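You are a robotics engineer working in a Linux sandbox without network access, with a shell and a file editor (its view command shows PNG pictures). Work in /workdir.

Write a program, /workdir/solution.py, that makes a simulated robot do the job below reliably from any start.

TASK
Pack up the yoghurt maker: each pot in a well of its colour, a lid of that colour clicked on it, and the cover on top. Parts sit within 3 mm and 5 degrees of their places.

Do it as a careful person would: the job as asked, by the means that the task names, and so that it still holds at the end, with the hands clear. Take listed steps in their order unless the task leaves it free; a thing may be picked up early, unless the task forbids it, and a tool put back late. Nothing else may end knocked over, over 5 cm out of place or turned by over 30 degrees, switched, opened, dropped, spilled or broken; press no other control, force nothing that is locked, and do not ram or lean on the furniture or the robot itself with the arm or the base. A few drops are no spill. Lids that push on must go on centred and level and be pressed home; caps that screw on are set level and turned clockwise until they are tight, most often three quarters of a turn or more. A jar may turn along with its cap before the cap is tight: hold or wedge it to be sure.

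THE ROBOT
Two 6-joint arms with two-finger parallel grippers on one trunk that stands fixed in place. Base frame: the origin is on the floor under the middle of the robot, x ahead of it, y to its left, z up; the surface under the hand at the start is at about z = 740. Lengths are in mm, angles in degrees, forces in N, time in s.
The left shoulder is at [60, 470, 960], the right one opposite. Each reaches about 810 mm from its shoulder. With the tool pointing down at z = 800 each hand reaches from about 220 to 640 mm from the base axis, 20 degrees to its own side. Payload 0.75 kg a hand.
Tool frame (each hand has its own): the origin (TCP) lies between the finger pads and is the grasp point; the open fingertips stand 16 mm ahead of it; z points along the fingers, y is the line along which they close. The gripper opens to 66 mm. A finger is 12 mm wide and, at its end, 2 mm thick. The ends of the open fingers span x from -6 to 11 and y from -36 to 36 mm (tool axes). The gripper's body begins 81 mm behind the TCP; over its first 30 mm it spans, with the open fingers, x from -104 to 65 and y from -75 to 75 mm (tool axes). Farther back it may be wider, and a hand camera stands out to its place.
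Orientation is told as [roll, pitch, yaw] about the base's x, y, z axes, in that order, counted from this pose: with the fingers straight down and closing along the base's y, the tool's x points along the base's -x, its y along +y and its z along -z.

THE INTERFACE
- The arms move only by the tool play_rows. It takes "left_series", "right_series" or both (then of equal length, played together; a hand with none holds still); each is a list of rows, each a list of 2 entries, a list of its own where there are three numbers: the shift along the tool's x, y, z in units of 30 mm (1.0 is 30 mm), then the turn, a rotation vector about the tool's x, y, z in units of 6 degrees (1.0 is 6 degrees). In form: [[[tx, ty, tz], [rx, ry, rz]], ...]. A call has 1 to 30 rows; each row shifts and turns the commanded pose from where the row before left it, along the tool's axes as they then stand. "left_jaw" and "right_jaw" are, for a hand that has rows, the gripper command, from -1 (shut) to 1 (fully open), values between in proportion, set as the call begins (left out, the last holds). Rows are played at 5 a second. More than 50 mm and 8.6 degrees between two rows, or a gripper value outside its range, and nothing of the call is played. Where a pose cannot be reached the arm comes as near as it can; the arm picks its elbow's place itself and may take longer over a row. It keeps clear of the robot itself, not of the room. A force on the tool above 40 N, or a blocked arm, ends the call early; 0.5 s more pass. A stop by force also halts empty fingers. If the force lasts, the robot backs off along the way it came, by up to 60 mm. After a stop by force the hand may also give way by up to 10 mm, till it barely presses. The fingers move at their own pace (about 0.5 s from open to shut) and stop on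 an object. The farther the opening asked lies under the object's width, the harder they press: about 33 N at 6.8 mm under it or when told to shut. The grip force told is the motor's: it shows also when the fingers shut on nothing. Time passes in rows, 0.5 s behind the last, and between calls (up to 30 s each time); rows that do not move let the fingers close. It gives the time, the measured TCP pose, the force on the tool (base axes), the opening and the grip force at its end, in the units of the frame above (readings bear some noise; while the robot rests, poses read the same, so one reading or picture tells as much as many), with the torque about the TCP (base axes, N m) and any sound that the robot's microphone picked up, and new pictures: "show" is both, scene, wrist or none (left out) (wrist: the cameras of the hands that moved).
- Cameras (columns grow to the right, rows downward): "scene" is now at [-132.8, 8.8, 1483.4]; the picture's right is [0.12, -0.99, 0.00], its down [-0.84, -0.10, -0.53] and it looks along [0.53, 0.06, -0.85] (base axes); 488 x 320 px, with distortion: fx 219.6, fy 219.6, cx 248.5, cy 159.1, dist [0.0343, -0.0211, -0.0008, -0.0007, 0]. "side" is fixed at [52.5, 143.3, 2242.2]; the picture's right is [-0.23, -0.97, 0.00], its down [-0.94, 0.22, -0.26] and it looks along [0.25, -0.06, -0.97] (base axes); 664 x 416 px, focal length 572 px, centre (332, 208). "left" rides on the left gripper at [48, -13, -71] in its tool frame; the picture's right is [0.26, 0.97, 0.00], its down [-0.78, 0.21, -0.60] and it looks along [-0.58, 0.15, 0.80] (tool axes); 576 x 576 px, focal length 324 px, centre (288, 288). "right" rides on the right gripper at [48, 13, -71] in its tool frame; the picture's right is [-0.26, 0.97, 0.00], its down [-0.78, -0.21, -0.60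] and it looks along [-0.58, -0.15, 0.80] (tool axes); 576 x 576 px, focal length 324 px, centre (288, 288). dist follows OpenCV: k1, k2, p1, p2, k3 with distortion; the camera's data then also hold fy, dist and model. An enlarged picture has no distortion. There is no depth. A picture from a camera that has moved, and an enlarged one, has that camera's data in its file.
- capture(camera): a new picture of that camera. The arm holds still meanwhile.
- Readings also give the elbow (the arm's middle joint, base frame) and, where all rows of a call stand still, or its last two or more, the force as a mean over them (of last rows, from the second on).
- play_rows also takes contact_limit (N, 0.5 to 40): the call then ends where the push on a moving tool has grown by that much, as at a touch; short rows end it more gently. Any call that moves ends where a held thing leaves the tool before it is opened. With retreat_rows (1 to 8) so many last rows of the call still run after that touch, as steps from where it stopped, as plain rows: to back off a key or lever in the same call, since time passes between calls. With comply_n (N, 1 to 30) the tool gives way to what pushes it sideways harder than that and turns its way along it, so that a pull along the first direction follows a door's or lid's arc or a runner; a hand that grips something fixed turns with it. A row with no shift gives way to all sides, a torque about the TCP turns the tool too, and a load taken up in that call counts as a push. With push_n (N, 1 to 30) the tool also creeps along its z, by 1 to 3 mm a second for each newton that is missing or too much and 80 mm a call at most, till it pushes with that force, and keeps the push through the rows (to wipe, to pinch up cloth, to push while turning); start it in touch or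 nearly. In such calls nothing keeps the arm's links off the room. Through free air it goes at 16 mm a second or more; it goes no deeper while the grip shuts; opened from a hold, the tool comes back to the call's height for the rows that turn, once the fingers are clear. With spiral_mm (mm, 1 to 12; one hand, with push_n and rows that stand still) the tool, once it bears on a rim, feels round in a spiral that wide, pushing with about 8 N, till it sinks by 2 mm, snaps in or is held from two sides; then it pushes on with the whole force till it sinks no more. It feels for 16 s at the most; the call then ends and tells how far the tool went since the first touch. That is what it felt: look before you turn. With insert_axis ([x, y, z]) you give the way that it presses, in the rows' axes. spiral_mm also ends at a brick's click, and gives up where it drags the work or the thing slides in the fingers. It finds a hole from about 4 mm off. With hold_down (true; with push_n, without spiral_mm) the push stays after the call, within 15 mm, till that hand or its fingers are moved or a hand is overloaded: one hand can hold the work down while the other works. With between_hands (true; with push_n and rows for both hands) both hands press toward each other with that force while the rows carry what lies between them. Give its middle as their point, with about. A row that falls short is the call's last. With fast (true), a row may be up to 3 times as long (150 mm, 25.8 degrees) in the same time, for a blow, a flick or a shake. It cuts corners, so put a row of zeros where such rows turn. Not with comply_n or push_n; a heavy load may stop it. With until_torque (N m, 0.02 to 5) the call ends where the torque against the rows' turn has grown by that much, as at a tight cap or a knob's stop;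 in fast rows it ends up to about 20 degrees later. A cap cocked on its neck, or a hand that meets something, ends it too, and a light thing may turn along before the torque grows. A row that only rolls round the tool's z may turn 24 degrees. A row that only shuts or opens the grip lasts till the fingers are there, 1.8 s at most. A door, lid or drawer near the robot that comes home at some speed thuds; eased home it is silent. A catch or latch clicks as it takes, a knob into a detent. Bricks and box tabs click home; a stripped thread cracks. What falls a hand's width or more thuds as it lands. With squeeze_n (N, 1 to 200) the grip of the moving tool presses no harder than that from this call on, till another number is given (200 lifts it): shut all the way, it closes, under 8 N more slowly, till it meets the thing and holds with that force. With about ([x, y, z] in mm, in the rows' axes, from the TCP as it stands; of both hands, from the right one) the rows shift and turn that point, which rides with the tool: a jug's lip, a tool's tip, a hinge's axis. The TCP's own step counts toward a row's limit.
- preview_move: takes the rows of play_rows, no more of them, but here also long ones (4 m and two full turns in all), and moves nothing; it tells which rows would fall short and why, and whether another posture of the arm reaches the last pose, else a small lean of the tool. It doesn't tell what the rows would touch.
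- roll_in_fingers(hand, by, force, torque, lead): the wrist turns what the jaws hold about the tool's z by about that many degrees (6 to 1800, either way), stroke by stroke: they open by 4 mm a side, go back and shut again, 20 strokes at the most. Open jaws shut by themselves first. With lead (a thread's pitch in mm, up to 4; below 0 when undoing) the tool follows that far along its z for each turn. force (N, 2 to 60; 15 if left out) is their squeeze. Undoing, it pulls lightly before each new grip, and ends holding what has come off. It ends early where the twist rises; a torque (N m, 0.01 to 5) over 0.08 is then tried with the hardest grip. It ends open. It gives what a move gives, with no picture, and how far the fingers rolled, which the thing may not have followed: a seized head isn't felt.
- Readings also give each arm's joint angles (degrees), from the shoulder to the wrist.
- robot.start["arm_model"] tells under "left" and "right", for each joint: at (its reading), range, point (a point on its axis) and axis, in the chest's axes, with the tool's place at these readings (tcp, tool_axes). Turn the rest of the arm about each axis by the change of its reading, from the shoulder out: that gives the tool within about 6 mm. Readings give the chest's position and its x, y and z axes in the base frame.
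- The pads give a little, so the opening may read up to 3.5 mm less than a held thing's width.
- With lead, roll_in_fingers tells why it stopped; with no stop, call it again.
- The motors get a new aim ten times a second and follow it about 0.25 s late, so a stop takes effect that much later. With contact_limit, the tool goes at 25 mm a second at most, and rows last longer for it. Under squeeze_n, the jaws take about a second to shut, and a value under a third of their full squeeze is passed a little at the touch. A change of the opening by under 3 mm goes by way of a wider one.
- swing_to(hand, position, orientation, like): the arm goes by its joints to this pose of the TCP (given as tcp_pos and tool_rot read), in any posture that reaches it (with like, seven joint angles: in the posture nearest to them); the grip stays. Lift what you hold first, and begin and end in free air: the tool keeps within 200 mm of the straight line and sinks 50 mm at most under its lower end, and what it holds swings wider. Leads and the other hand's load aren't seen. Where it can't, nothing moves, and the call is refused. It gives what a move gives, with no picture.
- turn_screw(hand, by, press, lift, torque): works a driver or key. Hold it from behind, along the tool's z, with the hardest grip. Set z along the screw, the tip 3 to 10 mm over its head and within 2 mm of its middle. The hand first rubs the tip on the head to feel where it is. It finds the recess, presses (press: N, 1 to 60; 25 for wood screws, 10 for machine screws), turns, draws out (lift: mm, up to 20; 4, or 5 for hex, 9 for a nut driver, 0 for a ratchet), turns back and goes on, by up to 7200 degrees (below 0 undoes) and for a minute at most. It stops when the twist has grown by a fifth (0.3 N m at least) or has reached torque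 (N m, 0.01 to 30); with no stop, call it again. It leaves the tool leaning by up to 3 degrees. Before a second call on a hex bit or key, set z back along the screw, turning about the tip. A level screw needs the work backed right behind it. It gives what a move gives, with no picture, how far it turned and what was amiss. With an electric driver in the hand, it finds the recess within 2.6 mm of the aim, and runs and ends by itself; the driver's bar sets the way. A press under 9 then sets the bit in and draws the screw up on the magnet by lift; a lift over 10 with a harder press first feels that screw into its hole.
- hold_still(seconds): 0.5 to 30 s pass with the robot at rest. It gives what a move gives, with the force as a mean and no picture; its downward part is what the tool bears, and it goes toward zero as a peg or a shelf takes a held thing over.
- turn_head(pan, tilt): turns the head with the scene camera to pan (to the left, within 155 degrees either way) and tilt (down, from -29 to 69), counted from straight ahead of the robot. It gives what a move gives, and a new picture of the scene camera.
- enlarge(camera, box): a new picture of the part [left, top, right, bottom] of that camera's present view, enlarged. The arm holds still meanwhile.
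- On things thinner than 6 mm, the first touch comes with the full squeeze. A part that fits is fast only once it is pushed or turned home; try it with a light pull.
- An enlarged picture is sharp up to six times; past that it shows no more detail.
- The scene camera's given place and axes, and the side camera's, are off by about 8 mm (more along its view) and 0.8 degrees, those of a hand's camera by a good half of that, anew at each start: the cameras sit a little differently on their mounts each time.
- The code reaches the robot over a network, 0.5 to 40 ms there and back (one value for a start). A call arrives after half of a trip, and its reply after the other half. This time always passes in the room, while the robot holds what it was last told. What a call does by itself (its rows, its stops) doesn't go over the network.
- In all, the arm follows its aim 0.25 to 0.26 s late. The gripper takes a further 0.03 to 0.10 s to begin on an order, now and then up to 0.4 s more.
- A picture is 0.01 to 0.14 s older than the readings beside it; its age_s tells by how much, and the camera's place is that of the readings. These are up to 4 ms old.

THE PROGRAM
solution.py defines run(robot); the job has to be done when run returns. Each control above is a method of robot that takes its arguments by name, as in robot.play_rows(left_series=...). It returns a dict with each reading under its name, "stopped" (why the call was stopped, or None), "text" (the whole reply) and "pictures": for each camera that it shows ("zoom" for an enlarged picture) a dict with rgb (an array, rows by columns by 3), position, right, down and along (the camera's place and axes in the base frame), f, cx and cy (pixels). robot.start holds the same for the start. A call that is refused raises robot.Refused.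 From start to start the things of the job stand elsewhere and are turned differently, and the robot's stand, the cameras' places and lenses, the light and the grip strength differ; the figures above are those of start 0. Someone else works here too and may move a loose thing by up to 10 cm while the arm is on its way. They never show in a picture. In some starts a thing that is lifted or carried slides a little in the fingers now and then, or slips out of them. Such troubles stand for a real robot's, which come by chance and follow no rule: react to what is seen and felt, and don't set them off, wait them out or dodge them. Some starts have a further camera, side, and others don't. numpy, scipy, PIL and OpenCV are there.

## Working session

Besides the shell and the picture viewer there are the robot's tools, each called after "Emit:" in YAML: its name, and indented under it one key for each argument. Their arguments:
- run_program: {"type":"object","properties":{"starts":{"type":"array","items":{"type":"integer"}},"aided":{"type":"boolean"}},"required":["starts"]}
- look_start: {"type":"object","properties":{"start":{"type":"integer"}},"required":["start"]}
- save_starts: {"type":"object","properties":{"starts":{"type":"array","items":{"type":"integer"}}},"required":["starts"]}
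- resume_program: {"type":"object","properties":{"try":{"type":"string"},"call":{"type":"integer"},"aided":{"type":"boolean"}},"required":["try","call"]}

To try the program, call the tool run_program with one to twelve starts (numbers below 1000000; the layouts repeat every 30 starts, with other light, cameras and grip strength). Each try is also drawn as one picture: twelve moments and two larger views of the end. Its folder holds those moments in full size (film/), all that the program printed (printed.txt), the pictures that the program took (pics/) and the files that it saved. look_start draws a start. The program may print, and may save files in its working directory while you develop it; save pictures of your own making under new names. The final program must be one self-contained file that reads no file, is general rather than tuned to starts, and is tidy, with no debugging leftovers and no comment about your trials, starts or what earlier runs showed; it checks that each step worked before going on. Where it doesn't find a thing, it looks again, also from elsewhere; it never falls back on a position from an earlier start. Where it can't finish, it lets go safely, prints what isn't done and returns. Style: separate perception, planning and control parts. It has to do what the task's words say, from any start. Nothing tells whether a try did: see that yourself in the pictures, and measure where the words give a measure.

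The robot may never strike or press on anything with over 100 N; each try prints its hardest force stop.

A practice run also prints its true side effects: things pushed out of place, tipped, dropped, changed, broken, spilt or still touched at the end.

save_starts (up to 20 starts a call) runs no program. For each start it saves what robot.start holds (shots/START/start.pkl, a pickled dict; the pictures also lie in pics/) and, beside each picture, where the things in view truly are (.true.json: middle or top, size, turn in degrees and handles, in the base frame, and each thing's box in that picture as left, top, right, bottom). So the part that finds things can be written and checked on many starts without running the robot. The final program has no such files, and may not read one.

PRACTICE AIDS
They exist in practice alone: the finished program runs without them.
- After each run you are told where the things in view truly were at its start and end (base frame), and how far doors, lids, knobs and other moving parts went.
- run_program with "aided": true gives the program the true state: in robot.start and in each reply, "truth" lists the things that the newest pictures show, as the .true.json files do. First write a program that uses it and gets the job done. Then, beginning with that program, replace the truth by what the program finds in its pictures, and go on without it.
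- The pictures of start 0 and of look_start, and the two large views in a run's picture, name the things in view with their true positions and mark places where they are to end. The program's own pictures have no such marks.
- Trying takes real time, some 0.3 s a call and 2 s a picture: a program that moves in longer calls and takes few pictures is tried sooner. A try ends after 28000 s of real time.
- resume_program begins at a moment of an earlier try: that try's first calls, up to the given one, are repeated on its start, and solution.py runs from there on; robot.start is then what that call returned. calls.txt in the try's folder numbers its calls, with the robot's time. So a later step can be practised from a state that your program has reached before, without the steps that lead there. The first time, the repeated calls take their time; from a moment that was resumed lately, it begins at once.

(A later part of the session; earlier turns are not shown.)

```bash
cd /workdir && cat src/d_plan.py
```

```text
# ======================================================================================
# Planning
# ======================================================================================

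REACH = 598.0  # of the wrist from the shoulder
LIMIT_MARGIN = np.array([7, 1.5, 5, 45, 5, 7])
SAFE_Z = 865.0  # the empty hand travels above this
MOST_OVERHANG = 90.0
CLEAR_OF = {"pot": 40.0, "lid": 28.0, "cover": 32.0}  # the rise that takes the fingertips clear of a part
PITCHES = np.r_[-90, -75, -62, -55:-39:5, -30, -20, -10, 0, 7, 15:45:5, 45:68:2.5, 71, 75, 90]
TURNS = {"pot": np.arange(0, 360, 10), "lid": np.arange(0, 360, 10), "cover": np.array([0, 180])}
WIDTH = {"pot": 2 * POT_RADIUS, "lid": 2 * LID_RADIUS, "cover": HANDLE_SIZE[1]}
GRASP_GAP = {"pot": OPEN_GAP, "lid": OPEN_GAP, "cover": 36.0}
RELEASE_GAP = {"pot": 61.0, "lid": 63.0, "cover": 30.0}
IMPOSSIBLE, RELAY_COST = 1e3, 5.0

# The arm takes a thing with this grip (the tool's pose in the thing's frame) and sets it down: on a
# free spot if one is given, else in its seat at this well.
Move = namedtuple("Move", "cost arm thing grip spot well", defaults=[None] * 5)
NO_MOVE = Move(IMPOSSIBLE)


def cheapest(moves):
    return min([NO_MOVE, *moves], key=lambda move: move.cost)


def grips(arm, kind, pose):
    """Tool poses in the frame of a part at this pose, by pitch and by turn about the part's axis."""
    rotation = rot(1, -PITCHES) @ FINGERS_DOWN
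    tips = np.array(finger_section(0, 0)) * [1, 0, 1] - GRIP_POINT
    dip = -(rotation @ tips.T)[:, 2].min(1)
    height = {"pot": np.full(len(dip), 52.0), "lid": dip + 2.2, "cover": dip + COVER_SIZE[2] + 2.5}[kind]
    tools = frame(rotation, height[:, None] * UP - rotation @ GRIP_POINT)
    if kind != "cover":
        tools = np.vstack([tools, frame(rot(0, 180), SHAPES[kind].solids[0].top * UP) @ tools])
    return turns(arm, kind, pose) @ tools[:, None]


def turns(arm, kind, pose):
    """The turns that leave a part's shape as it is; a round part's begin straight away from the shoulder."""
    away = (pose[:3, 3] - arm.kinematics.shoulder) * [1, 1, 0] if abs(pose[2, 2]) > 0.7 else UP
    return frame(rot(2, TURNS[kind] + (kind != "cover") * heading_of(away @ pose[:3, :3])))


def nearest_turn(kind, pose, like):
    """The pose turned about its axis, as far as the part's shape allows, to be most like another."""
    turn = heading_of((inverse(pose) @ like)[:3, 0])
    return pose @ frame(rot(2, 180 * np.round(turn / 180) if kind == "cover" else turn))


def regripped(thing, planned, grip):
    """The same grip on a thing whose pose has been measured anew."""
    return inverse(thing.pose) @ nearest_turn(thing.kind, thing.pose, planned) @ grip


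def withdrawn(tools, distance):
    """Tool poses moved up, square to the fingers' closing line, so that these slide off what is between them."""
    closing = tools[..., :3, 1]
    return shifted(tools, distance * unit(UP - closing * closing[..., 2:]))


def lean_cost(lean, seating):
    """A part goes into the base best from a hand that stands upright."""
    scale, limit = (22, 41) if seating else (64, 76)
    return (lean / scale) ** 2 + IMPOSSIBLE * (lean > limit)


def least_lean(arm, points):
    """About how far the hand must lean out to reach these points of the table."""
    span = norm(points[..., :2] - arm.kinematics.shoulder[:2])
    return np.degrees(np.arcsin(np.clip((span - 582) / 208, 0, 1)))


def joint_strain(arm, tools):
    """How awkward these tool poses are for the arm."""
    joints, wrist = arm.kinematics.inverse(tools) - arm.offsets, arm.kinematics.wrist(tools)
    low, high = arm.kinematics.limits.T
    possible = ((joints > low + LIMIT_MARGIN) & (joints < high - LIMIT_MARGIN)).all(-1)
    possible &= (abs(joints[..., 0]) < 110) & (joints[..., 4] > 8) & (norm(wrist) < REACH) & (norm(wrist[..., :2]) > 130)
    strain = ((joints[..., 3] / 60) ** 2 + (joints[..., 5] / 110) ** 2 + np.maximum(norm(wrist) - 575, 0) / 25
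              + np.maximum(25 - joints[..., 4], 0) / 10 + np.maximum(joints[..., 1] - 66, 0) / 2)
    return np.where(possible, strain, IMPOSSIBLE)


def stations(tools):
    """The poses on the way down to each of these."""
    return np.stack([withdrawn(tools, distance) for distance in (0, 14, 35, 70)], axis=-3)


def posture_cost(arm, tools, seating):
    lean = np.degrees(np.arccos(np.clip(-tools[..., 2, 2], -1, 1)))
    return (joint_strain(arm, stations(tools)).max(-1) + lean_cost(lean, seating)
            + IMPOSSIBLE * (abs(tools[..., 2, 1]) > 0.6))


def clearance(solids, points, ceiling):
    """How far the points are from the solids; those above the ceiling count as clear."""
    room, low = np.full(points.shape[:-1], 50.0), points[..., 2] < ceiling
    room[low] = distance_to(solids, points[low])
    return room


def within_reach(kinematics, tools):
    """The tool poses, drawn in toward the shoulder as far as the arm needs."""
    wrist = kinematics.wrist(tools)
    excess = np.maximum(norm(wrist[..., :2]) - np.sqrt(np.maximum(REACH ** 2 - wrist[..., 2] ** 2, 0)), 0)
    return shifted(tools, -excess[..., None] * unit(wrist * [1, 1, 0]))


def swept(kinematics, start, end, anchor, places):
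    """Tool poses that take a point of the tool along these places, the wrist turning evenly from start to end."""
    even = kinematics.forward(np.linspace(kinematics.inverse(start), kinematics.inverse(end), len(places)))
    rotation = rot(2, kinematics.bearing(places) - kinematics.bearing(apply(even, anchor))) @ even[:, :3, :3]
    return frame(rotation, places - rotation @ anchor)


def legs_by(kinematics, start, across, end):
    """The joint paths up from a pose, along a series of poses, and down to a pose."""
    across = within_reach(kinematics, across)
    up, down = (frame(pose[:3, :3], np.linspace(pose[:3, 3], top[:3, 3], 10))
                for pose, top in ((start, across[0]), (end, across[-1])))
    return [kinematics.inverse(leg) for leg in (up, across, down[::-1])]


def flight(arm, tool):
    """The way of the empty hand: up, straight across above everything, and down to the tool pose."""
    kinematics, wrist = arm.kinematics, -arm.kinematics.hand * UP
    across = swept(kinematics, arm.tool, tool, wrist, np.linspace(apply(arm.tool, wrist), apply(tool, wrist), 25))
    lift = np.maximum(SAFE_Z - apply(across, hand_points(arm.gap))[..., 2].min(1), 0)
    return legs_by(kinematics, arm.tool, shifted(across, lift[:, None] * UP), tool)


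def parked(kinematics):
    """High above the shoulder, where the hand is out of the other's way and hides nothing."""
    return frame(rot(1, -25) @ FINGERS_DOWN, kinematics.shoulder + [300, 0, 215])


class Planner:
    """Chooses arms, grips, places and ways that keep the hand clear of what the map holds."""

    def __init__(self, world, arms):
        self.world, self.arms = world, arms

    def overhang_cost(self, points):
        overhang = self.world.overhang(points).max(-1)
        return (np.maximum(overhang - 20, 0) / 35) ** 2 + IMPOSSIBLE * (overhang > MOST_OVERHANG)

    def strain(self, arm, thing, pose, grip, gap, seating=False):
        """The cost of coming down to a thing at this pose with each grip, the fingers this far apart."""
        tools = pose @ grip
        cost = posture_cost(arm, tools, seating)
        possible = cost < IMPOSSIBLE
        if possible.any():
            hand = hand_points(gap)
            points = apply(stations(tools[possible]), hand)
            near = [solid for solid in self.world.solids(thing) if distance_to([solid], pose[:3, 3]) < 230]
            room = clearance(near, points, SAFE_Z).min((1, 2))
            floor = min(TABLE_Z, apply(pose, edge_points(thing.kind))[:, 2].min())
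            height = (points[:, 0, :, 2] - floor - (hand[:, 2] < -20) * (BOARD_SIZE[2] + 5)).min(1)
            boards = clearance(self.world.boards, points[:, 0], TABLE_Z + BOARD_SIZE[2] - 2).min(1)
            cost[possible] += (IMPOSSIBLE * ((room < 1.5) | (height < 0)) + self.overhang_cost(points[:, 0])
                               + 6 * np.exp(-np.maximum(room, 0) / 4) + 5 * np.exp(-boards / 5))
        return cost

    def transfer(self, thing, start, goal, seating):
        """The best way for either arm to take a thing from start to goal."""
        options = []
        for arm in self.arms:
            taking, putting = (grips(arm, thing.kind, pose) for pose in (start, goal))
            least = posture_cost(arm, start @ taking, False).min(1) + posture_cost(arm, goal @ putting, seating).min(1)
            options += zip(least, [arm] * len(least), taking, putting)
        best = NO_MOVE
        for least, arm, taking, putting in sorted(options, key=lambda option: option[0]):
            if least >= best.cost:
                break
            cost = (self.strain(arm, thing, start, taking, GRASP_GAP[thing.kind])
                    + self.strain(arm, thing, goal, putting, RELEASE_GAP[thing.kind], seating).min())
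            best = cheapest([best, Move(cost.min(), arm, thing, taking[cost.argmin()])])
        return best

    def relay(self, thing, spot, goal, seating):
        """The move to a spot from which the thing can be taken on to a goal, at the cost of both."""
        onward = self.transfer(thing, spot, goal, seating).cost + RELAY_COST
        first = self.transfer(thing, thing.pose, spot, False) if onward < IMPOSSIBLE else NO_MOVE
        return first._replace(cost=first.cost + onward, spot=spot)

    def packing(self, thing, well):
        """The next move that brings a thing to its seat: straight there, by a relay, or turning it up by halves."""
        seat = self.world.seat(thing.kind, well)
        best = self.transfer(thing, thing.pose, seat, True)._replace(well=well)
        for tried, spot in enumerate(self.spots(thing, seat)):
            if best.cost < RELAY_COST + (2 if tried < 3 else 10):
                return best
            best = cheapest([best, self.relay(thing, spot, seat, True)])
        if best.cost >= IMPOSSIBLE and tilt_of(thing.pose) > 45 and thing.kind != "cover":
            best = cheapest(self.relay(thing, resting(thing.kind, rot(2, yaw) @ rot(1, 90), spot[:3, 3]), spot, False)
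                            for spot in islice(self.spots(thing, seat), 3) for yaw in range(0, 360, 45))
        return best

    def spots(self, thing, seat):
        """Free, flat places between a thing and its seat, well in from the table's edges; the best first."""
        world, radius = self.world, norm(edge_points(thing.kind)[:, :2]).max()
        places = grid(np.arange(260, world.base.pose[0, 3] + 101, 10), np.arange(*WORK_AREA[:, 1], 10), [TABLE_Z])
        places = places[beyond(world.table, places) < 20 - radius]
        ground = world.ground(places[:, None] + spokes(12) * 42)
        places[:, 2] = ground[:, 0]
        room = distance_to(world.solids(thing), places + 5 * UP) - radius
        cost = (4 * np.exp(-np.maximum(room, 0) / 20) + 4 * np.exp(beyond(world.table, places) / 50)
                + IMPOSSIBLE * ((np.ptp(ground, axis=1) > 0) | (room < 18)))
        for end, seating in ((thing.middle, False), (seat[:3, 3], True)):
            leans = np.array([np.maximum(least_lean(arm, places), least_lean(arm, end)) for arm in self.arms])
            cost += norm(places - end) / 500 + lean_cost(np.minimum(leans, 75), seating).min(0) * (1.0 if seating else 2.0)
        for _ in range(12):
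            if len(cost) and cost.min() < IMPOSSIBLE:
                place = places[cost.argmin()]
                cost = cost + IMPOSSIBLE * (norm(places - place) < 45)
                yield frame(rot(2, heading_of(thing.pose[:3, 0])), place)

    def next_move(self):
        """Deals first with what lies astray on the base, then fills the wells that are hardest to reach."""
        world, kind = self.world, self.world.stage()
        loose = [thing for thing in world.things if thing.kind == kind and not (thing.packed or thing.lost)]
        wells = sorted(world.open_wells(kind), key=lambda well: -min(
            norm(world.seat(kind, well)[:3, 3] - arm.kinematics.shoulder) for arm in self.arms))
        strays = [thing for thing in loose if world.on_base(thing)]
        for things in (strays, loose):
            for well in wells:
                room = apply(world.seat(kind, well), edge_points(kind))
                move = cheapest(self.packing(thing, well) for thing in things
                                if (well is None or thing.colour == WELL_COLOURS[well])
                                and all(distance_to(other.solids, room).min() > 0 for other in strays if other is not thing))
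                if move.cost < IMPOSSIBLE:
                    return move
        return NO_MOVE

    def setting_down(self, arm, goal):
        """The goal, turned about its axis as best suits the grip that the arm has; None if no turn does."""
        goals = goal @ turns(arm, arm.load.kind, goal)
        cost = self.strain(arm, arm.load, goals, arm.grip, RELEASE_GAP[arm.load.kind])
        return goals[cost.argmin()] if cost.min() < IMPOSSIBLE else None

    def lookout(self, arm, tool):
        """A pose back from this one, with much the same turn, from which the camera sees between the fingers."""
        leans, backs = grid(np.arange(-45, 46, 7.5), [0, 65, 110, 170]).T
        shares = np.array([0, 0.3, 0.6, 1])[:, None]
        tools = tool @ frame(rot(1, shares * leans)) @ frame(position=-(shares * backs)[..., None] * UP)
        points = apply(tools, hand_points(OPEN_GAP))
        room = np.minimum(clearance(self.world.solids(), points, SAFE_Z), points[..., 2] - TABLE_Z).min(-1)
        cost = (joint_strain(arm, tools[-1]) + self.overhang_cost(points[-1]) + (leans / 20) ** 2 + abs(backs - 65) / 20
                + 3 * (1 + tools[-1, :, 2, 2]) + IMPOSSIBLE * (room.min(0) < np.minimum(room[0], 8) - 1))
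        return tools[-1, cost.argmin()] if cost.min() < IMPOSSIBLE else tool

    def viewpoint(self, arm, target, distance, pitch, turn):
        """A tool pose from which the hand's camera sees the target, leaning out or standing back as need be."""
        for extra in range(0, 70, 10):
            rotation = rot(2, arm.kinematics.bearing(target)) @ rot(1, -pitch - extra) @ FINGERS_DOWN @ rot(2, turn)
            sights = np.arange(distance, distance + 300, 20)[:, None] * unit(np.array([0, -0.15, 1]))
            tools = frame(rotation, target - apply(arm.mount, sights) @ rotation.T)
            points = apply(tools, hand_points(OPEN_GAP))
            good = ((joint_strain(arm, tools) < IMPOSSIBLE) & (points[..., 2].min(1) > SAFE_Z)
                    & (self.world.overhang(points).max(1) < MOST_OVERHANG - 30))
            if good.any():
                return tools[good][0]
        return None

    def lane(self, arm, start, end, radius):
        """The way across the table for a load's middle: round things rather than over them, away from the edges."""
        world = self.world
        nodes = np.vstack([start[:2], end[:2], grid(*(np.arange(low, high, 12) for low, high in WORK_AREA.T))])
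        span, outside = norm(nodes - arm.kinematics.shoulder[:2]), beyond(world.table, nodes)
        cost = (1 + (world.relief(nodes, radius + 18, arm.load) - TABLE_Z) / 12 + 8 * np.exp(np.minimum(outside, 60) / 30)
                + 50 * ((span > max(*span[:2], 560) + 5) | (span < min(*span[:2], 330) - 5)))
        a, b = KDTree(nodes).query_pairs(28, output_type="ndarray").T
        graph = csr_matrix(((norm(nodes[a] - nodes[b]) + 0.1) * (cost[a] + cost[b]), (a, b)), (len(nodes),) * 2)
        onward, way = dijkstra(graph, directed=False, indices=1, return_predecessors=True)[1], [0]
        while way[-1] != 1:
            way.append(onward[way[-1]])
        run = np.r_[0, np.cumsum(norm(np.diff(nodes[way], axis=0)) + 1e-3)]
        places = resampled(nodes[way], run, np.linspace(0, run[-1], 16 + int(run[-1] / 8)))
        chord = np.linspace(start, end, len(places))
        bulge = np.pad(places - chord[:, :2], ((10, 10), (0, 0)), "reflect", reflect_type="odd")
        return chord + np.insert(gaussian_filter1d(bulge, 2.0, axis=0)[10:-10], 2, 0, axis=1)

    def carriage(self, arm, tool):
        """The way of a loaded hand to a tool pose, no higher than the things below call for."""
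        kind, load = arm.load.kind, inverse(arm.grip)
        body, anchor = apply(load, edge_points(kind)), apply(load, SHAPES[kind].height / 2 * UP)
        places = self.lane(arm, apply(arm.tool, anchor), apply(tool, anchor), norm(edge_points(kind)[:, :2]).max())
        across = swept(arm.kinematics, arm.tool, tool, anchor, places)
        points = apply(across, np.vstack([body, hand_points(arm.gap)]))
        relief = self.world.relief(points, 9, arm.load)
        needed = places[:, 2] + (relief + np.where(relief > TABLE_Z + 30, 18, 14) - points[..., 2]).max(1)
        needed[[0, -1]] = np.maximum(needed, places[:, 2])[[0, -1]]
        run = np.r_[0, np.cumsum(norm(np.diff(places[:, :2], axis=0)) + 1)]
        heights = (needed - 1.2 * abs(run[:, None] - run)).max(1)
        return legs_by(arm.kinematics, arm.tool, shifted(across, (heights - places[:, 2])[:, None] * UP), tool)
```

```bash
cd /workdir && cat src/e_control.py src/f_watch.py
```

```text
# ======================================================================================
# Control
# ======================================================================================

STIFFNESS = np.array([43.0, 265, 227, 78, 37, 10.4])  # N m per radian
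LEAST_STEP = 0.02  # degrees
# What a fine move may miss by, as a twist in the base's axes.
LEEWAY, COVER_LEEWAY = np.array([1.2, 1.2, 2.5, 0.4, 0.4, 1.5]), np.array([0.4, 0.4, 0.2, 0.4, 0.4, 1])
ROW_SHIFT, ROW_TURN, MOST_ROWS = 30.0, 6.0, 30
FAST, CARRYING, SLOW, CREEPING = 36.0, 26.0, 12.0, 3.0  # mm per row


class Setback(Exception):
    """A step did not work; the job takes stock and tries again."""


def lead(kinematics, joints, way):
    """How far each joint's command must lead it against sag and friction, rising (way 1) or falling (-1)."""
    span = norm(kinematics.forward(joints)[:2, 3] - kinematics.shoulder[:2])
    sag = np.array([0, 0.16 - span / 390, -0.55, 0, 0, 0])
    return sag + way * np.array([0.28, 0.1 + span / 1000, 0.38, 0.05, 0.03, 0.22])


def paced(kinematics, path, speed):
    """Samples a joint path row by row, easing in and out."""
    poses = kinematics.forward(path)
    angles = Rotation.from_matrix(np.swapaxes(poses[:-1, :3, :3], 1, 2) @ poses[1:, :3, :3]).magnitude()
    effort = np.max([norm(np.diff(poses[:, :3, 3], axis=0)) / speed, np.degrees(angles) / 6.5,
                     abs(np.diff(path, axis=0)).max(1) / 9], axis=0)
    done = np.r_[0, np.cumsum(effort + 1e-6)]
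    count = int(np.ceil(done[-1] + 1.6)) if done[-1] > 0.5 else 1
    pace = np.minimum(1, 0.4 * (1 + np.minimum(np.arange(count), np.arange(count)[::-1])))
    return resampled(path, done, np.cumsum(pace) / pace.sum() * done[-1])


class Arm:
    """One arm: its calibration, its latest readings, and moves that make up for its soft joints."""

    def __init__(self, robot, side):
        self.robot, self.side = robot, side
        self.kinematics = Kinematics(robot.start, side)
        self.heard_snap = False
        self._read(robot.start)
        self.way = np.zeros(6)
        self.command = self.reading + lead(self.kinematics, self.reading, self.way)
        self.offsets = np.zeros(6)
        self.mount = self.told_mount = inverse(self.tool) @ told_pose(robot.start["pictures"][side])
        self.load, self.grip, self.load_seen = None, None, False

    def _read(self, reply):
        turn = Rotation.from_euler("xyz", reply[self.side + "_tool_rot"], degrees=True).as_matrix()
        self.reading = self.kinematics.inverse(frame(turn @ FINGERS_DOWN, reply[self.side + "_tcp_pos"]))
        self.reply, self.gap = reply, reply[self.side + "_finger_gap"]
        self.heard_snap |= "snap" in reply["text"]

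    @property
    def joints(self):
        return self.reading + self.offsets

    @property
    def tool(self):
        return self.kinematics.forward(self.joints)

    @property
    def solids(self):
        """What the hand itself puts in its camera's way."""
        return [(self.tool, box) for box in finger_boxes(self.gap)]

    @property
    def point(self):
        """The point of the tool frame that counts in fine moves: the load's foot, or the fingertips."""
        return inverse(self.grip)[:3, 3] if self.load else GRIP_POINT

    @property
    def leeway(self):
        return COVER_LEEWAY if self.load and self.load.kind == "cover" else LEEWAY

    def holds(self, thing):
        """Whether the fingers have closed across a thing's full width, or round a pot's neck."""
        return -(9 if thing.kind == "pot" else 5.5) < self.gap - WIDTH[thing.kind] < 2.5

    def miss(self, tool):
        return apply(self.tool, self.point) - apply(tool, self.point)

    def view(self):
        self.play([self.command], show="wrist")
        return View(self.reply["pictures"][self.side], self.tool @ self.mount)

    def enlarged_view(self, box):
        picture = self.robot.enlarge(camera=self.side, box=[int(edge) for edge in box])["pictures"]["zoom"]
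        return View(picture, self.tool @ self.mount)

    def play(self, commands, **options):
        """Sends joint commands as rows of tool motion."""
        for first in range(0, len(commands), MOST_ROWS):
            batch = commands[first:first + MOST_ROWS]
            poses = self.kinematics.forward([self.command, *batch])
            steps = [pose_to_twist(step) for step in inverse(poses[:-1]) @ poses[1:]]
            rows = [[(step[3:] / ROW_SHIFT).tolist(), (step[:3] / ROW_TURN).tolist()] for step in steps]
            try:
                self._read(self.robot.play_rows(**{self.side + "_series": rows}, **options))
            except self.robot.Refused as refusal:
                raise Setback(f"the {self.side} arm refused a move: {refusal}") from refusal
            self.command = np.array(batch[-1])
            if self.reply["stopped"]:
                self.command, self.way = self.reading.copy(), np.zeros(6)
                raise Setback(f"the {self.side} arm was stopped: {self.reply['stopped']}")

    def follow(self, legs, speed):
        """Leads the joints along the legs of a path; gives which of them were moved."""
        at, command, commands = self.reading, self.command, []
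        legs = [leg for leg in legs if np.ptp(leg, axis=0).max() > 0.1] or legs[-1:]
        for goal in np.vstack([paced(self.kinematics, leg, speed) for leg in legs]) - self.offsets:
            moves = abs(goal - at) > LEAST_STEP
            self.way = np.where(moves, np.sign(goal - at), self.way)
            at = np.where(moves, goal, at)
            command = np.where(moves, goal + lead(self.kinematics, goal, self.way), command)
            commands.append(command)
        moved = command != self.command
        self.play(commands + [command])
        return moved

    def learn(self, gain):
        """In free air, where the joints came to rest tells what the robot's command truly is."""
        self.command = self.command + gain * (self.reading + lead(self.kinematics, self.reading, self.way) - self.command)

    def travel(self, legs):
        self.learn(self.follow(legs, CARRYING if self.load else FAST))

    def slopes(self, joints):
        """The twist of the hand's point, in the base's axes, for a degree of each joint."""
        tool, nearby = self.kinematics.forward(joints), self.kinematics.forward(joints + 0.01 * np.eye(6))
        return 100 * np.c_[Rotation.from_matrix(nearby[:, :3, :3] @ tool[:3, :3].T).as_rotvec(degrees=True),
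                           apply(nearby, self.point) - apply(tool, self.point)]

    def bend_for(self, force):
        """How far the commands must lead the joints for the hand's point to press down with this force."""
        return np.degrees(np.degrees(-force * self.slopes(self.joints)[:, 5] / 1000) / STIFFNESS)

    def easiest(self, tool):
        """Joints near enough to a pose that leave the sticky ones alone, or at least do not turn them back."""
        goal = self.kinematics.inverse(tool)
        slopes = self.slopes(goal) / self.leeway
        for sticky, onward in (([0, 1, 2], 1e-3), ([0, 1, 2], np.inf), ([1, 2], np.inf), ([1], np.inf)):
            bounds = np.full((2, 6), np.inf) * [[-1], [1]]
            bounds[:, sticky] = [sign * np.where(self.way[sticky] == sign, onward, 1e-3) for sign in (-1, 1)]
            best = lsq_linear(slopes.T, (goal - self.joints) @ slopes, bounds, method="bvls")
            if norm(best.fun) < 1:
                return self.joints + best.x
        return goal

    def glide(self, tool, speed=SLOW, free=True):
        """Goes to a pose close by; gives how far the hand stayed from it."""
        moved = self.follow([np.linspace(self.joints, self.easiest(tool), 8)], speed)
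        if free and norm(self.miss(tool)) < 8:
            self.learn(0.6 * moved)
        return self.miss(tool)

    def settle(self, tool, slack=2.0):
        """Corrects till the hand is within so many leeways of a pose."""
        for attempt in range(8):
            turn = Rotation.from_matrix(self.tool[:3, :3] @ tool[:3, :3].T).as_rotvec(degrees=True)
            if norm(np.r_[turn, self.miss(tool)] / self.leeway) < slack * (1 + attempt / 6):
                return
            if norm(self.glide(tool)) > 10:
                break
        if norm(self.miss(tool) * [1, 1, 0.6]) > 4:
            raise Setback(f"the {self.side} hand is held up")

    def press(self, force):
        """Bears down with a force, and lets off again."""
        rest, bend = self.command, self.bend_for(force)
        steps = 2 + int(force / 4)
        self.play([rest + bend * min(step / steps, 1) for step in range(1, steps + 3)])
        self.play([rest + bend / 2, rest])

    def set_jaw(self, gap):
        self.play([self.command] * 4, **{self.side + "_jaw": float(np.clip(2 * gap / OPEN_GAP - 1, -1, 1))})


# ======================================================================================
# Control: the looks that keep the map and the calibration right
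# ======================================================================================

HAND_DOUBT, SCENE_DOUBT = 0.004, 0.005  # mm per mm of distance
HEAD_POSES = ((0, 50), (8, 55), (-8, 45))
# Views of the hand's camera: its distance, the hand's pitch and the hand's turn.
CALIBRATION_VIEWS = ((330, 0, 0), (260, -10, 65), (380, 25, 10), (250, -25, 0), (260, -10, -65), (230, 5, 0))
CLOSE_VIEWS = ((250, -20, 0), (250, -10, 60), (250, -10, -60))


class Watcher:
    """Takes the cameras to where they are needed and feeds their pictures to the map."""

    def __init__(self, robot, world, planner, arms):
        self.robot, self.world, self.planner, self.arms = robot, world, planner, arms
        self.scene_mount = None

    def park(self, but=None):
        for arm in self.arms:
            if arm is not but and norm(arm.tool[:3, 3] - parked(arm.kinematics)[:3, 3]) > 60:
                arm.travel(flight(arm, parked(arm.kinematics)))

    def nearest_first(self, point):
        return sorted(self.arms, key=lambda arm: norm(arm.kinematics.shoulder - point))

    def scene_pictures(self, pan, tilt):
        """Enlarged pictures that together cover the work area."""
        self.park()
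        whole = self.robot.turn_head(pan=pan, tilt=tilt)["pictures"]["scene"]
        lens = Lens(whole, told_pose(whole))
        pixels = np.clip(lens.pixels(grid(*WORK_AREA.T, [TABLE_Z, TABLE_Z + 90])), 0, lens.size)
        tile = np.round(lens.size / 2.9)
        low = np.minimum(pixels.min(0), lens.size - tile)
        high = np.maximum(pixels.max(0) - tile, low)
        counts = np.ceil((high - low) / (tile - 8)).astype(int) + 1
        boxes = (np.r_[corner, corner + tile].astype(int) for corner in grid(*map(np.linspace, low, high, counts)))
        return [self.robot.enlarge(camera="scene", box=box.tolist())["pictures"]["zoom"] for box in boxes]

    def begin(self):
        """Finds the base, calibrates the arms and cameras on it, and maps the table."""
        world = self.world
        for head in HEAD_POSES:
            pictures = self.scene_pictures(*head)
            told = told_pose(pictures[0])
            sighting = find_base(overhead(pictures, told))
            if sighting.support > 0.4:
                break
        else:
            raise Setback("the base is nowhere to be seen")
        world.base = Thing("base", None, shifted(sighting.pose, (TABLE_Z - sighting.pose[2, 3]) * UP), 1.5)
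        self.calibrate()
        self.scene_mount = calibrate_scene(told, Fix(Lens(pictures[0], told), sighting), world.base.pose)
        view = overhead(pictures, told @ self.scene_mount)
        world.boards = find_boards(view)
        Mapper(world, view, SCENE_DOUBT).update()
        world.mark_out_table()

    def calibrate(self):
        """Shows the base to both hands' cameras from several sides, and solves for what their readings lack."""
        base, first_guess = self.world.base, self.world.base.pose
        fingers, shots = {}, {}
        for arm in self.nearest_first(base.middle):
            self.park(but=arm)
            fingers[arm], shots[arm] = [], []
            for distance, pitch, turn in CALIBRATION_VIEWS:
                tool = self.planner.viewpoint(arm, top_of("base", base.pose), distance, pitch, turn)
                if tool is None:
                    continue
                arm.travel(flight(arm, tool))
                view = arm.view()
                sighting = fit(view, "fingers", DARK, align(view, "fingers", DARK, arm.tool, 12), [0.5] * 3 + [6] * 3, 5)
                if sighting.support > 0.7:
                    fingers[arm].append(Fix(view, sighting))
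                view, sighting = self.sight_base(arm, view)
                if sighting.support > 0.6 and sighting.shown > 0.3:
                    shots[arm].append((arm.reading, Fix(view, sighting)))
                    base.pose, solved = calibrate_arms(fingers, shots, first_guess)
                    for each, (offsets, mount) in solved.items():
                        each.offsets, each.mount = offsets, mount
            LOG(arm.side, "cal", len(shots[arm]), len(fingers[arm]), *(a.offsets for a in self.arms), base.pose[:3, 3])
            if len(shots[arm]) < 3:
                raise Setback(f"the {arm.side} camera does not see the base well")

    def sight_base(self, arm, view):
        """Fits the empty base freely, in an enlarged picture if it shows small."""
        hidden, spread = hider(arm.solids), [4, 4, 4, 20, 20, 20]
        sighting = fit(view, "base", None, align(view, "base", None, self.world.base.pose, 50, hidden), spread, 10, hidden)
        pixels = view.pixels(apply(sighting.pose, edge_points("base")))
        side = np.ptp(pixels, axis=0).max()
        if side < 300 and sighting.support > 0.4:
            corner = np.clip(pixels.mean(0) - side / 2, 0, view.size - side)
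            view = arm.enlarged_view(np.r_[corner, corner + side])
            sighting = fit(view, "base", None, sighting.pose, spread, 3, hidden)
        return view, sighting

    def look(self, arm, *wanted):
        """Updates the map, and the grip on what the hand holds, from the hand's camera; gives the things seen."""
        view, load = arm.view(), arm.load
        if load:
            sighting = sight_load(view, load, arm.tool, arm.grip)
            arm.load_seen = arm.holds(load) and sighting.merit > 0.35
            LOG("  in hand", pose_to_twist(arm.grip @ inverse(arm.tool) @ sighting.pose), sighting[2:], arm.gap)
            if arm.load_seen:
                arm.grip = inverse(sighting.pose) @ arm.tool
            load.pose = arm.tool @ inverse(arm.grip)
        _all = self.world.others(); _was = [t.pose for t in _all]; _t0 = _time.process_time()  # LOG
        seen = Mapper(self.world, view, HAND_DOUBT, arm.solids).update(*wanted)
        LOG("  look %.1fs" % (_time.process_time() - _t0), len(seen), *["LOST " + str(t) for t in _all if t.lost], *["UNSEEN " + str(t) for t in wanted if t not in seen], *[f"{t} {(top_of(t.kind, t.pose) - top_of(t.kind, b)).round(1)}" + " tilt %.0f" % tilt_of(t.pose) * (tilt_of(t.pose) > 3) for t, b in zip(_all, _was) if t in seen and (t in wanted or norm(t.pose[:3, 3] - b[:3, 3]) > 10)])
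        return seen

    def look_at(self, point, distance, pitch, turn, *wanted):
        """Looks at a point with the nearest hand that can."""
        for arm in self.nearest_first(point):
            tool = self.planner.viewpoint(arm, point, distance, pitch, turn)
            if tool is not None:
                self.park(but=arm)
                arm.travel(flight(arm, tool))
                return self.look(arm, *wanted)
        return []

    def survey(self):
        """Updates the map from the scene camera; gives the places where a missing thing's colour shows."""
        world, pictures = self.world, self.scene_pictures(*HEAD_POSES[0])
        view = overhead(pictures, told_pose(pictures[0]) @ self.scene_mount)
        if world.base.lost:
            sighting = find_base(view)
            if sighting.support > 0.3:
                world.place(world.base, sighting.pose, 8)
        mapper = Mapper(world, view, SCENE_DOUBT)
        mapper.update()
        LOG("  survey", [str(t) for t in world.things if t.lost], world.lacking)
        patches = [patch for colour in {colour for kind, colour in STOCK if world.missing(kind, colour)}
                   for patch in mapper.patches(colour)]
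        return [view.at_height(pixel, TABLE_Z + 30) for pixel, _ in sorted(patches, key=lambda patch: -patch[1])[:3]]

    def search(self):
        """Seeks what is missing: where it was, where the scene camera hints, and then place by place."""
        world = self.world
        for place in [thing.middle for thing in world.others() if thing.lost]:
            self.search_at(place, CLOSE_VIEWS[:2])
        if world.lacking:
            for place in self.survey():
                self.search_at(place, CLOSE_VIEWS)
        self.search_at(world.base.middle, CLOSE_VIEWS)
        for place in world.base.middle + grid([-110, 150], np.arange(-3, 4) * 200, [0]):
            if beyond(world.table, place) < 50:
                self.search_at(place, CLOSE_VIEWS[:1])

    def search_at(self, place, views):
        for view in views:
            if self.world.lacking:
                self.look_at(place, *view)

    def inspect(self):
        """Makes sure that every lid still sits on its pot."""
        world = self.world
        unseen = {world.packed("lid", well): well for well in range(len(WELLS))}
        for view in CLOSE_VIEWS:
            if unseen:
                for lid in self.look_at(top_of("base", world.base.pose), *view, *unseen):
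                    if lid in unseen:
                        lid.packed = world.sits(lid, unseen.pop(lid))
```

```bash
cd /workdir && cat src/g_handle.py src/h_job.py src/z_dev.py full.py build.py env.sh L
```

```text
# ======================================================================================
# Control: taking parts and setting them down
# ======================================================================================

CLICK_FORCES = (14, 26)
SEATING_TRIES = 3
# The cover's way in: its lean toward one corner, that corner's distance inside the rim's, and its height.
COVER_STEPS = ((2.2, 4, 13), (2.2, 4, 3), (2.2, -4, 3), (1, -4, 3), (0, -3, 2), (0, 0, -1))


class Handler:
    """The skills of the hands. Each checks its outcome and raises Setback if that is wrong."""

    def __init__(self, world, planner, watcher):
        self.world, self.planner, self.watcher = world, planner, watcher

    def take(self, arm, thing, grip):
        """Picks a thing up, unless a closer look calls for another plan; tells whether it did."""
        gap, rise = GRASP_GAP[thing.kind], CLEAR_OF[thing.kind]
        self.watcher.park(but=arm)
        arm.travel(flight(arm, self.planner.lookout(arm, withdrawn(thing.pose @ grip, rise))))
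        for close in (False, True):
            planned = thing.pose
            if thing not in self.watcher.look(arm, thing) and (thing.lost or not close):
                thing.lose()
                raise Setback(f"the {thing} is not where it was")
            grip = regripped(thing, planned, grip)
            tool = thing.pose @ grip
            if (norm(thing.pose[:3, 3] - planned[:3, 3]) > 30 or angle_between(thing.pose[:3, 2], planned[:3, 2]) > 15
                    or self.planner.strain(arm, thing, thing.pose, grip[None], gap)[0] >= IMPOSSIBLE):
                return False
            if not close:
                arm.set_jaw(gap)
                arm.glide(withdrawn(tool, rise), CARRYING)
        arm.settle(withdrawn(tool, rise), 4)
        arm.glide(tool)
        arm.settle(tool, 4)
        arm.set_jaw(0)
        LOG("  gap", arm.gap, arm.miss(tool), thing.pose[:3, 3], tilt_of(thing.pose))
        if not arm.holds(thing):
            raise Setback(f"the fingers missed the {thing}")
        arm.load, arm.grip, thing.held = thing, inverse(squared(thing.kind, inverse(arm.tool) @ thing.pose)), True
        return True

    def approach(self, arm, goal, heights, seating=True):
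        """Carries the load to above its place and lowers it by stages, looking in between.

        goal() tells where the load belongs by the latest look; that pose is given back.
        """
        load, turned = arm.load, self.planner.setting_down(arm, goal())
        if turned is None:
            raise Setback(f"there is no way to set the {load} down there")
        arm.travel(self.planner.carriage(arm, shifted(turned @ arm.grip, heights[0] * UP)))
        for height in heights[1:]:
            self.watcher.look(arm, *[self.world.base] * seating)
            turned = nearest_turn(load.kind, goal(), load.pose)
            tool = shifted(turned @ arm.grip, height * UP)
            if seating and not arm.load_seen:
                raise Setback(f"the {load} is not where the hand took it")
            if seating and (self.world.base.lost or norm(arm.miss(tool)[:2]) > 35):
                raise Setback("the base is not where it was")
            arm.glide(tool)
        _n = CALLS()  # LOG
        arm.settle(tool)
        LOG("  settled", CALLS() - _n, arm.miss(tool))
        return turned

    def let_go(self, arm):
        """Opens the fingers, draws back and looks at what was left."""
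        thing, above = arm.load, withdrawn(arm.tool, CLEAR_OF[arm.load.kind])
        self.world.place(thing, arm.tool @ inverse(arm.grip), 3)
        arm.set_jaw(RELEASE_GAP[thing.kind])
        arm.load, thing.held = None, False
        arm.glide(above)
        arm.set_jaw(OPEN_GAP)
        arm.glide(self.planner.lookout(arm, above), CARRYING)
        self.watcher.look(arm, thing)

    def put_down(self, arm, spot):
        goal = self.approach(arm, lambda: spot, (22, 8), seating=False)
        arm.glide(goal @ arm.grip, CREEPING, free=False)
        arm.press(4)
        self.let_go(arm)

    def set_aside(self, arm):
        """Puts the load on a free spot; failing that, lowers it where it is."""
        load = arm.load
        load.pose = arm.tool @ inverse(arm.grip)
        for rotation in (np.eye(3), load.pose[:3, :3] @ rot(2, -heading_of(load.pose[:3, 0]))):
            for spot in self.planner.spots(load, load.pose):
                goal = resting(load.kind, rotation @ spot[:3, :3], spot[:3, 3])
                if self.planner.setting_down(arm, goal) is not None:
                    return self.put_down(arm, goal)
        drop = (load.points[:, 2] - self.world.relief(load.points, 0, load)).min()
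        arm.glide(shifted(arm.tool, -drop * UP), free=False)
        return self.let_go(arm)

    def pack(self, arm, well):
        """Seats the load in the base, trying again where it catches."""
        thing = arm.load
        seat = {"pot": self.seat_pot, "lid": self.seat_lid, "cover": self.seat_cover}[thing.kind]
        if not any(seat(arm, well) for _ in range(SEATING_TRIES)):
            raise Setback(f"the {thing} does not go into its place")
        thing.packed = True
        self.let_go(arm)
        thing.packed = self.world.sits(thing, well)
        LOG("  left", pose_to_twist(inverse(self.world.seat(thing.kind, well)) @ thing.pose), thing.packed)
        if not thing.packed:
            raise Setback(f"the {thing} does not sit in its place")

    def seat_pot(self, arm, well):
        depth = RING_Z - WELL_FLOOR_Z
        tool = self.approach(arm, lambda: self.world.seat("pot", well), (depth + 34, depth + 14, depth + 5)) @ arm.grip
        arm.glide(shifted(tool, (depth - 10) * UP), CREEPING, free=False)
        LOG("  enter", arm.miss(tool))
        if arm.miss(tool)[2] > depth - 5:
            arm.press(4)
        if arm.miss(tool)[2] > depth - 5:
            return False
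        arm.glide(shifted(tool, -UP), 6, free=False)
        if arm.miss(tool)[2] > 3:
            arm.press(6)
        LOG("  floor", arm.miss(tool))
        return arm.miss(tool)[2] < 6

    def seat_lid(self, arm, well):
        tool = self.approach(arm, lambda: self.world.mouth(well), (40, 22, 14)) @ arm.grip
        arm.heard_snap = False
        arm.glide(shifted(tool, 2 * UP), CREEPING, free=False)
        LOG("  enter", arm.miss(tool))
        for force in CLICK_FORCES:
            if arm.miss(tool)[2] > 7:
                arm.press(4)
            if arm.miss(tool)[2] > 7:
                return False
            arm.press(force)
            LOG("  pressed", force, arm.miss(tool), arm.heard_snap)
            if arm.heard_snap:
                return True
        return arm.miss(tool)[2] < 2

    def seat_cover(self, arm, _):
        """Dips one corner inside the rim, slides it into the rim's corner, and lets the cover down level."""
        goal = self.approach(arm, lambda: self.world.seat("cover"), (70, 40, 20))
        corner = COVER_SIZE * [0.5, 0.5, 0]
        for lean, inside, height in COVER_STEPS:
            pose = swung(goal @ frame(position=[-inside, -inside, height]), rot(0, -lean) @ rot(1, lean), corner)
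            arm.glide(pose @ arm.grip, CREEPING, free=height > 10)
            if height > 10:
                arm.settle(pose @ arm.grip, 3)
        arm.press(6)
        LOG("  cover", pose_to_twist(inverse(goal) @ arm.tool @ inverse(arm.grip)))
        return arm.miss(goal @ arm.grip)[2] < 2.5

    def take_stock(self, arm):
        """After a setback: notes a load that is gone, and takes an empty hand out of the way."""
        load = arm.load
        if load and arm.gap > 4:
            return
        if load:
            place = (arm.tool @ inverse(arm.grip))[:3, 3]
            load.pose = frame(position=[*place[:2], self.world.relief(place, 0, load)])
            load.lose()
            arm.load = None
        if arm.gap < 4:
            arm.travel(flight(arm, shifted(arm.tool, 30 * UP)))
        arm.set_jaw(OPEN_GAP)
        if arm.tool[2, 3] < SAFE_Z:
            arm.glide(withdrawn(arm.tool, 45))


# ======================================================================================
# The job
# ======================================================================================

MOST_STEPS, MOST_SETBACKS_IN_A_ROW = 70, 8


class Job:
    """Pots first, then lids, then the cover; after a setback it takes stock and goes on."""

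    def __init__(self, robot):
        self.arms = [Arm(robot, side) for side in ("left", "right")]
        self.world = World()
        self.planner = Planner(self.world, self.arms)
        self.watcher = Watcher(robot, self.world, self.planner, self.arms)
        self.handler = Handler(self.world, self.planner, self.watcher)
        self.upset = False
        self.not_found = 0

    def tidy(self):
        """Leaves both hands empty and free to move."""
        for arm in self.arms:
            if self.upset:
                self.handler.take_stock(arm)
            if arm.load:
                self.handler.set_aside(arm)
        self.upset = False

    def step(self):
        """Does the next thing toward the goal."""
        world, watcher = self.world, self.watcher
        self.tidy()
        if watcher.scene_mount is None:
            watcher.begin()
            LOG(len(world.things), "things")
        if world.lacking > self.not_found:
            watcher.search()
        self.not_found = world.lacking
        if world.stage() == "cover":
            watcher.inspect()
        move = self.planner.next_move()
        if move.cost >= IMPOSSIBLE:
            self.not_found = 0
            for thing in world.things:
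                if thing.kind == world.stage() and not thing.packed:
                    thing.lose()
            raise Setback(f"no {world.stage()} is in sight and in reach")
        LOG("MOVE", move.arm.side, str(move.thing), move.well, move.spot is not None and (move.spot[:3, 3], tilt_of(move.spot)), move.cost, np.degrees(np.arctan2(-move.grip[2, 0], -move.grip[2, 2])))
        if self.handler.take(move.arm, move.thing, move.grip):
            if move.spot is None:
                self.handler.pack(move.arm, move.well)
            else:
                self.handler.put_down(move.arm, move.spot)

    def attempt(self, action):
        """Tells whether an action went through."""
        try:
            action()
            return True
        except Setback as setback:
            print(f"Setback: {setback}.")
            LOG("SETBACK", setback)
            self.upset = True
            return False

    def progress(self):
        return sum(thing.packed for thing in self.world.things)

    def work(self):
        setbacks = best = 0
        for _ in range(MOST_STEPS):
            setbacks += not self.attempt(self.step)
            if self.progress() > best:
                setbacks, best = 0, self.progress()
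            if setbacks >= MOST_SETBACKS_IN_A_ROW or not self.undone():
                break
        for action in (self.tidy, self.watcher.park):
            any(self.attempt(action) for _ in range(3))
        LOG("END", self.undone())

    def undone(self):
        """What is still to do, in words."""
        if self.world.base is None:
            return ["everything, as the base was not found"]
        return [kind if well is None else f"{COLOURS[WELL_COLOURS[well]]} {kind}"
                for kind in SEAT_Z for well in self.world.open_wells(kind)]


import pickle as _pk, time as _time, base64 as _b64, traceback as _tb
np.set_printoptions(precision=2, suppress=True, linewidth=220)
_N = [0]; _LOGF = []; _REC = []
def CALLS(): return _N[0]
def LOG(*a):
    def f(x):
        if isinstance(x, (float, np.floating)): return '%.2f' % x
        if isinstance(x, tuple): return '(' + ' '.join(f(y) for y in x) + ')'
        return str(x)
    with open('log.txt', 'a') as h: h.write('%3d ' % _N[0] + ' '.join(f(x) for x in a) + '\n')
class _Spy:
    def __init__(s, r): s._r = r; s.start = r.start; s.Refused = r.Refused
    def __getattr__(s, k):
        fn = getattr(s._r, k)
        def call(**kw):
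            _N[0] += 1; r = fn(**kw)
            e = {a: b for a, b in r.items() if a != 'pictures'}; e['n'] = _N[0]; e['call'] = k; e['kw'] = kw; e['pictures'] = {}
            for c, p in r.get('pictures', {}).items():
                e['pictures'][c] = {**p, 'rgb': cv2.imencode('.jpg', p['rgb'][..., ::-1], [cv2.IMWRITE_JPEG_QUALITY, 97, cv2.IMWRITE_JPEG_SAMPLING_FACTOR, cv2.IMWRITE_JPEG_SAMPLING_FACTOR_444])[1]}
            if _JOB: e['state'] = dump(_JOB[0])
            with open('rec.pkl', 'ab') as h: _pk.dump(e, h)
            return r
        return call
_JOB = []
def dump(j):
    w = j.world
    return _pk.dumps(dict(base=w.base and vars(w.base), things=[vars(t) for t in w.things], boards=[(p, tuple(b)) for p, b in w.boards], table=w.table, scene=j.watcher.scene_mount,
        arms=[dict(command=a.command, way=a.way, offsets=a.offsets, mount=a.mount, grip=a.grip, load=None if a.load is None else w.things.index(a.load), reading=a.reading, gap=a.gap) for a in j.arms]))
def restore(j, d):
    d = _pk.loads(d); w = j.world; T = lambda t: Thing(**{k: v for k, v in t.items() if k in Thing.__dataclass_fields__}); w.base = d['base'] and T(d['base']); w.things = [T(t) for t in d['things']]; w.boards = [(p, Box(*b)) for p, b in d['boards']]; w.table = d['table']; j.watcher.scene_mount = d['scene']
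    for a, e in zip(j.arms, d['arms']):
        vars(a).update(e); a.load = None if e['load'] is None else w.things[e['load']]
def make_job(robot):
    robot = _Spy(robot)
    if RESUME:
        n, start, state = _pk.loads(_b64.b64decode(RESUME)); _N[0] = n; robot.start = start
        start.setdefault('text', '')
        for p in start['pictures'].values(): p['rgb'] = np.zeros((2, 2, 3))
    j = Job(robot); _JOB.append(j)
    if RESUME: restore(j, state)
    return j
def run(robot):
    global MOST_SETBACKS_IN_A_ROW
    MOST_SETBACKS_IN_A_ROW = 4
    j=make_job(robot)
    try: j.work()
    except Exception: LOG(_tb.format_exc()); print('CRASH')
"""build.py [exp file] [try call]: dev build; build.py final: the program alone"""
import sys,glob,re,pickle,base64
src=''.join(open(f).read() for f in sorted(glob.glob('src/[a-h]_*.py')))
def records(run):
    with open(f'runs/{run}/rec.pkl','rb') as h:
        while True:
            try: yield pickle.load(h)
            except EOFError: return
if __name__=='__main__':
    a=sys.argv[1:]; res=''
    if len(a)>1:
        n=int(a[2]); st=pickle.load(open(f"shots/{int(a[1].split('start')[1].split('_')[0])%30}/start.pkl",'rb'))
        for p in st['pictures'].values(): p['rgb']=None
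        state=[e for e in records(a[1]) if e['n']==n+1][0]['state']; res=base64.b64encode(pickle.dumps((n,st,state))).decode()
    open('solution.py','w').write(src+open('src/z_dev.py').read()+f'RESUME={res!r}\n'+open(a[0]).read())
    compile(open('solution.py').read(),'solution.py','exec')
export OMP_NUM_THREADS=1 OPENBLAS_NUM_THREADS=1 MALLOC_TRIM_THRESHOLD_=1000000000 MALLOC_MMAP_THRESHOLD_=1000000000
#!/bin/bash
# L [glob]: the log of the newest run
cat $(ls -d /workdir/runs/*${1}* | tail -1)/log.txt | cut -c1-${2:-200}
```

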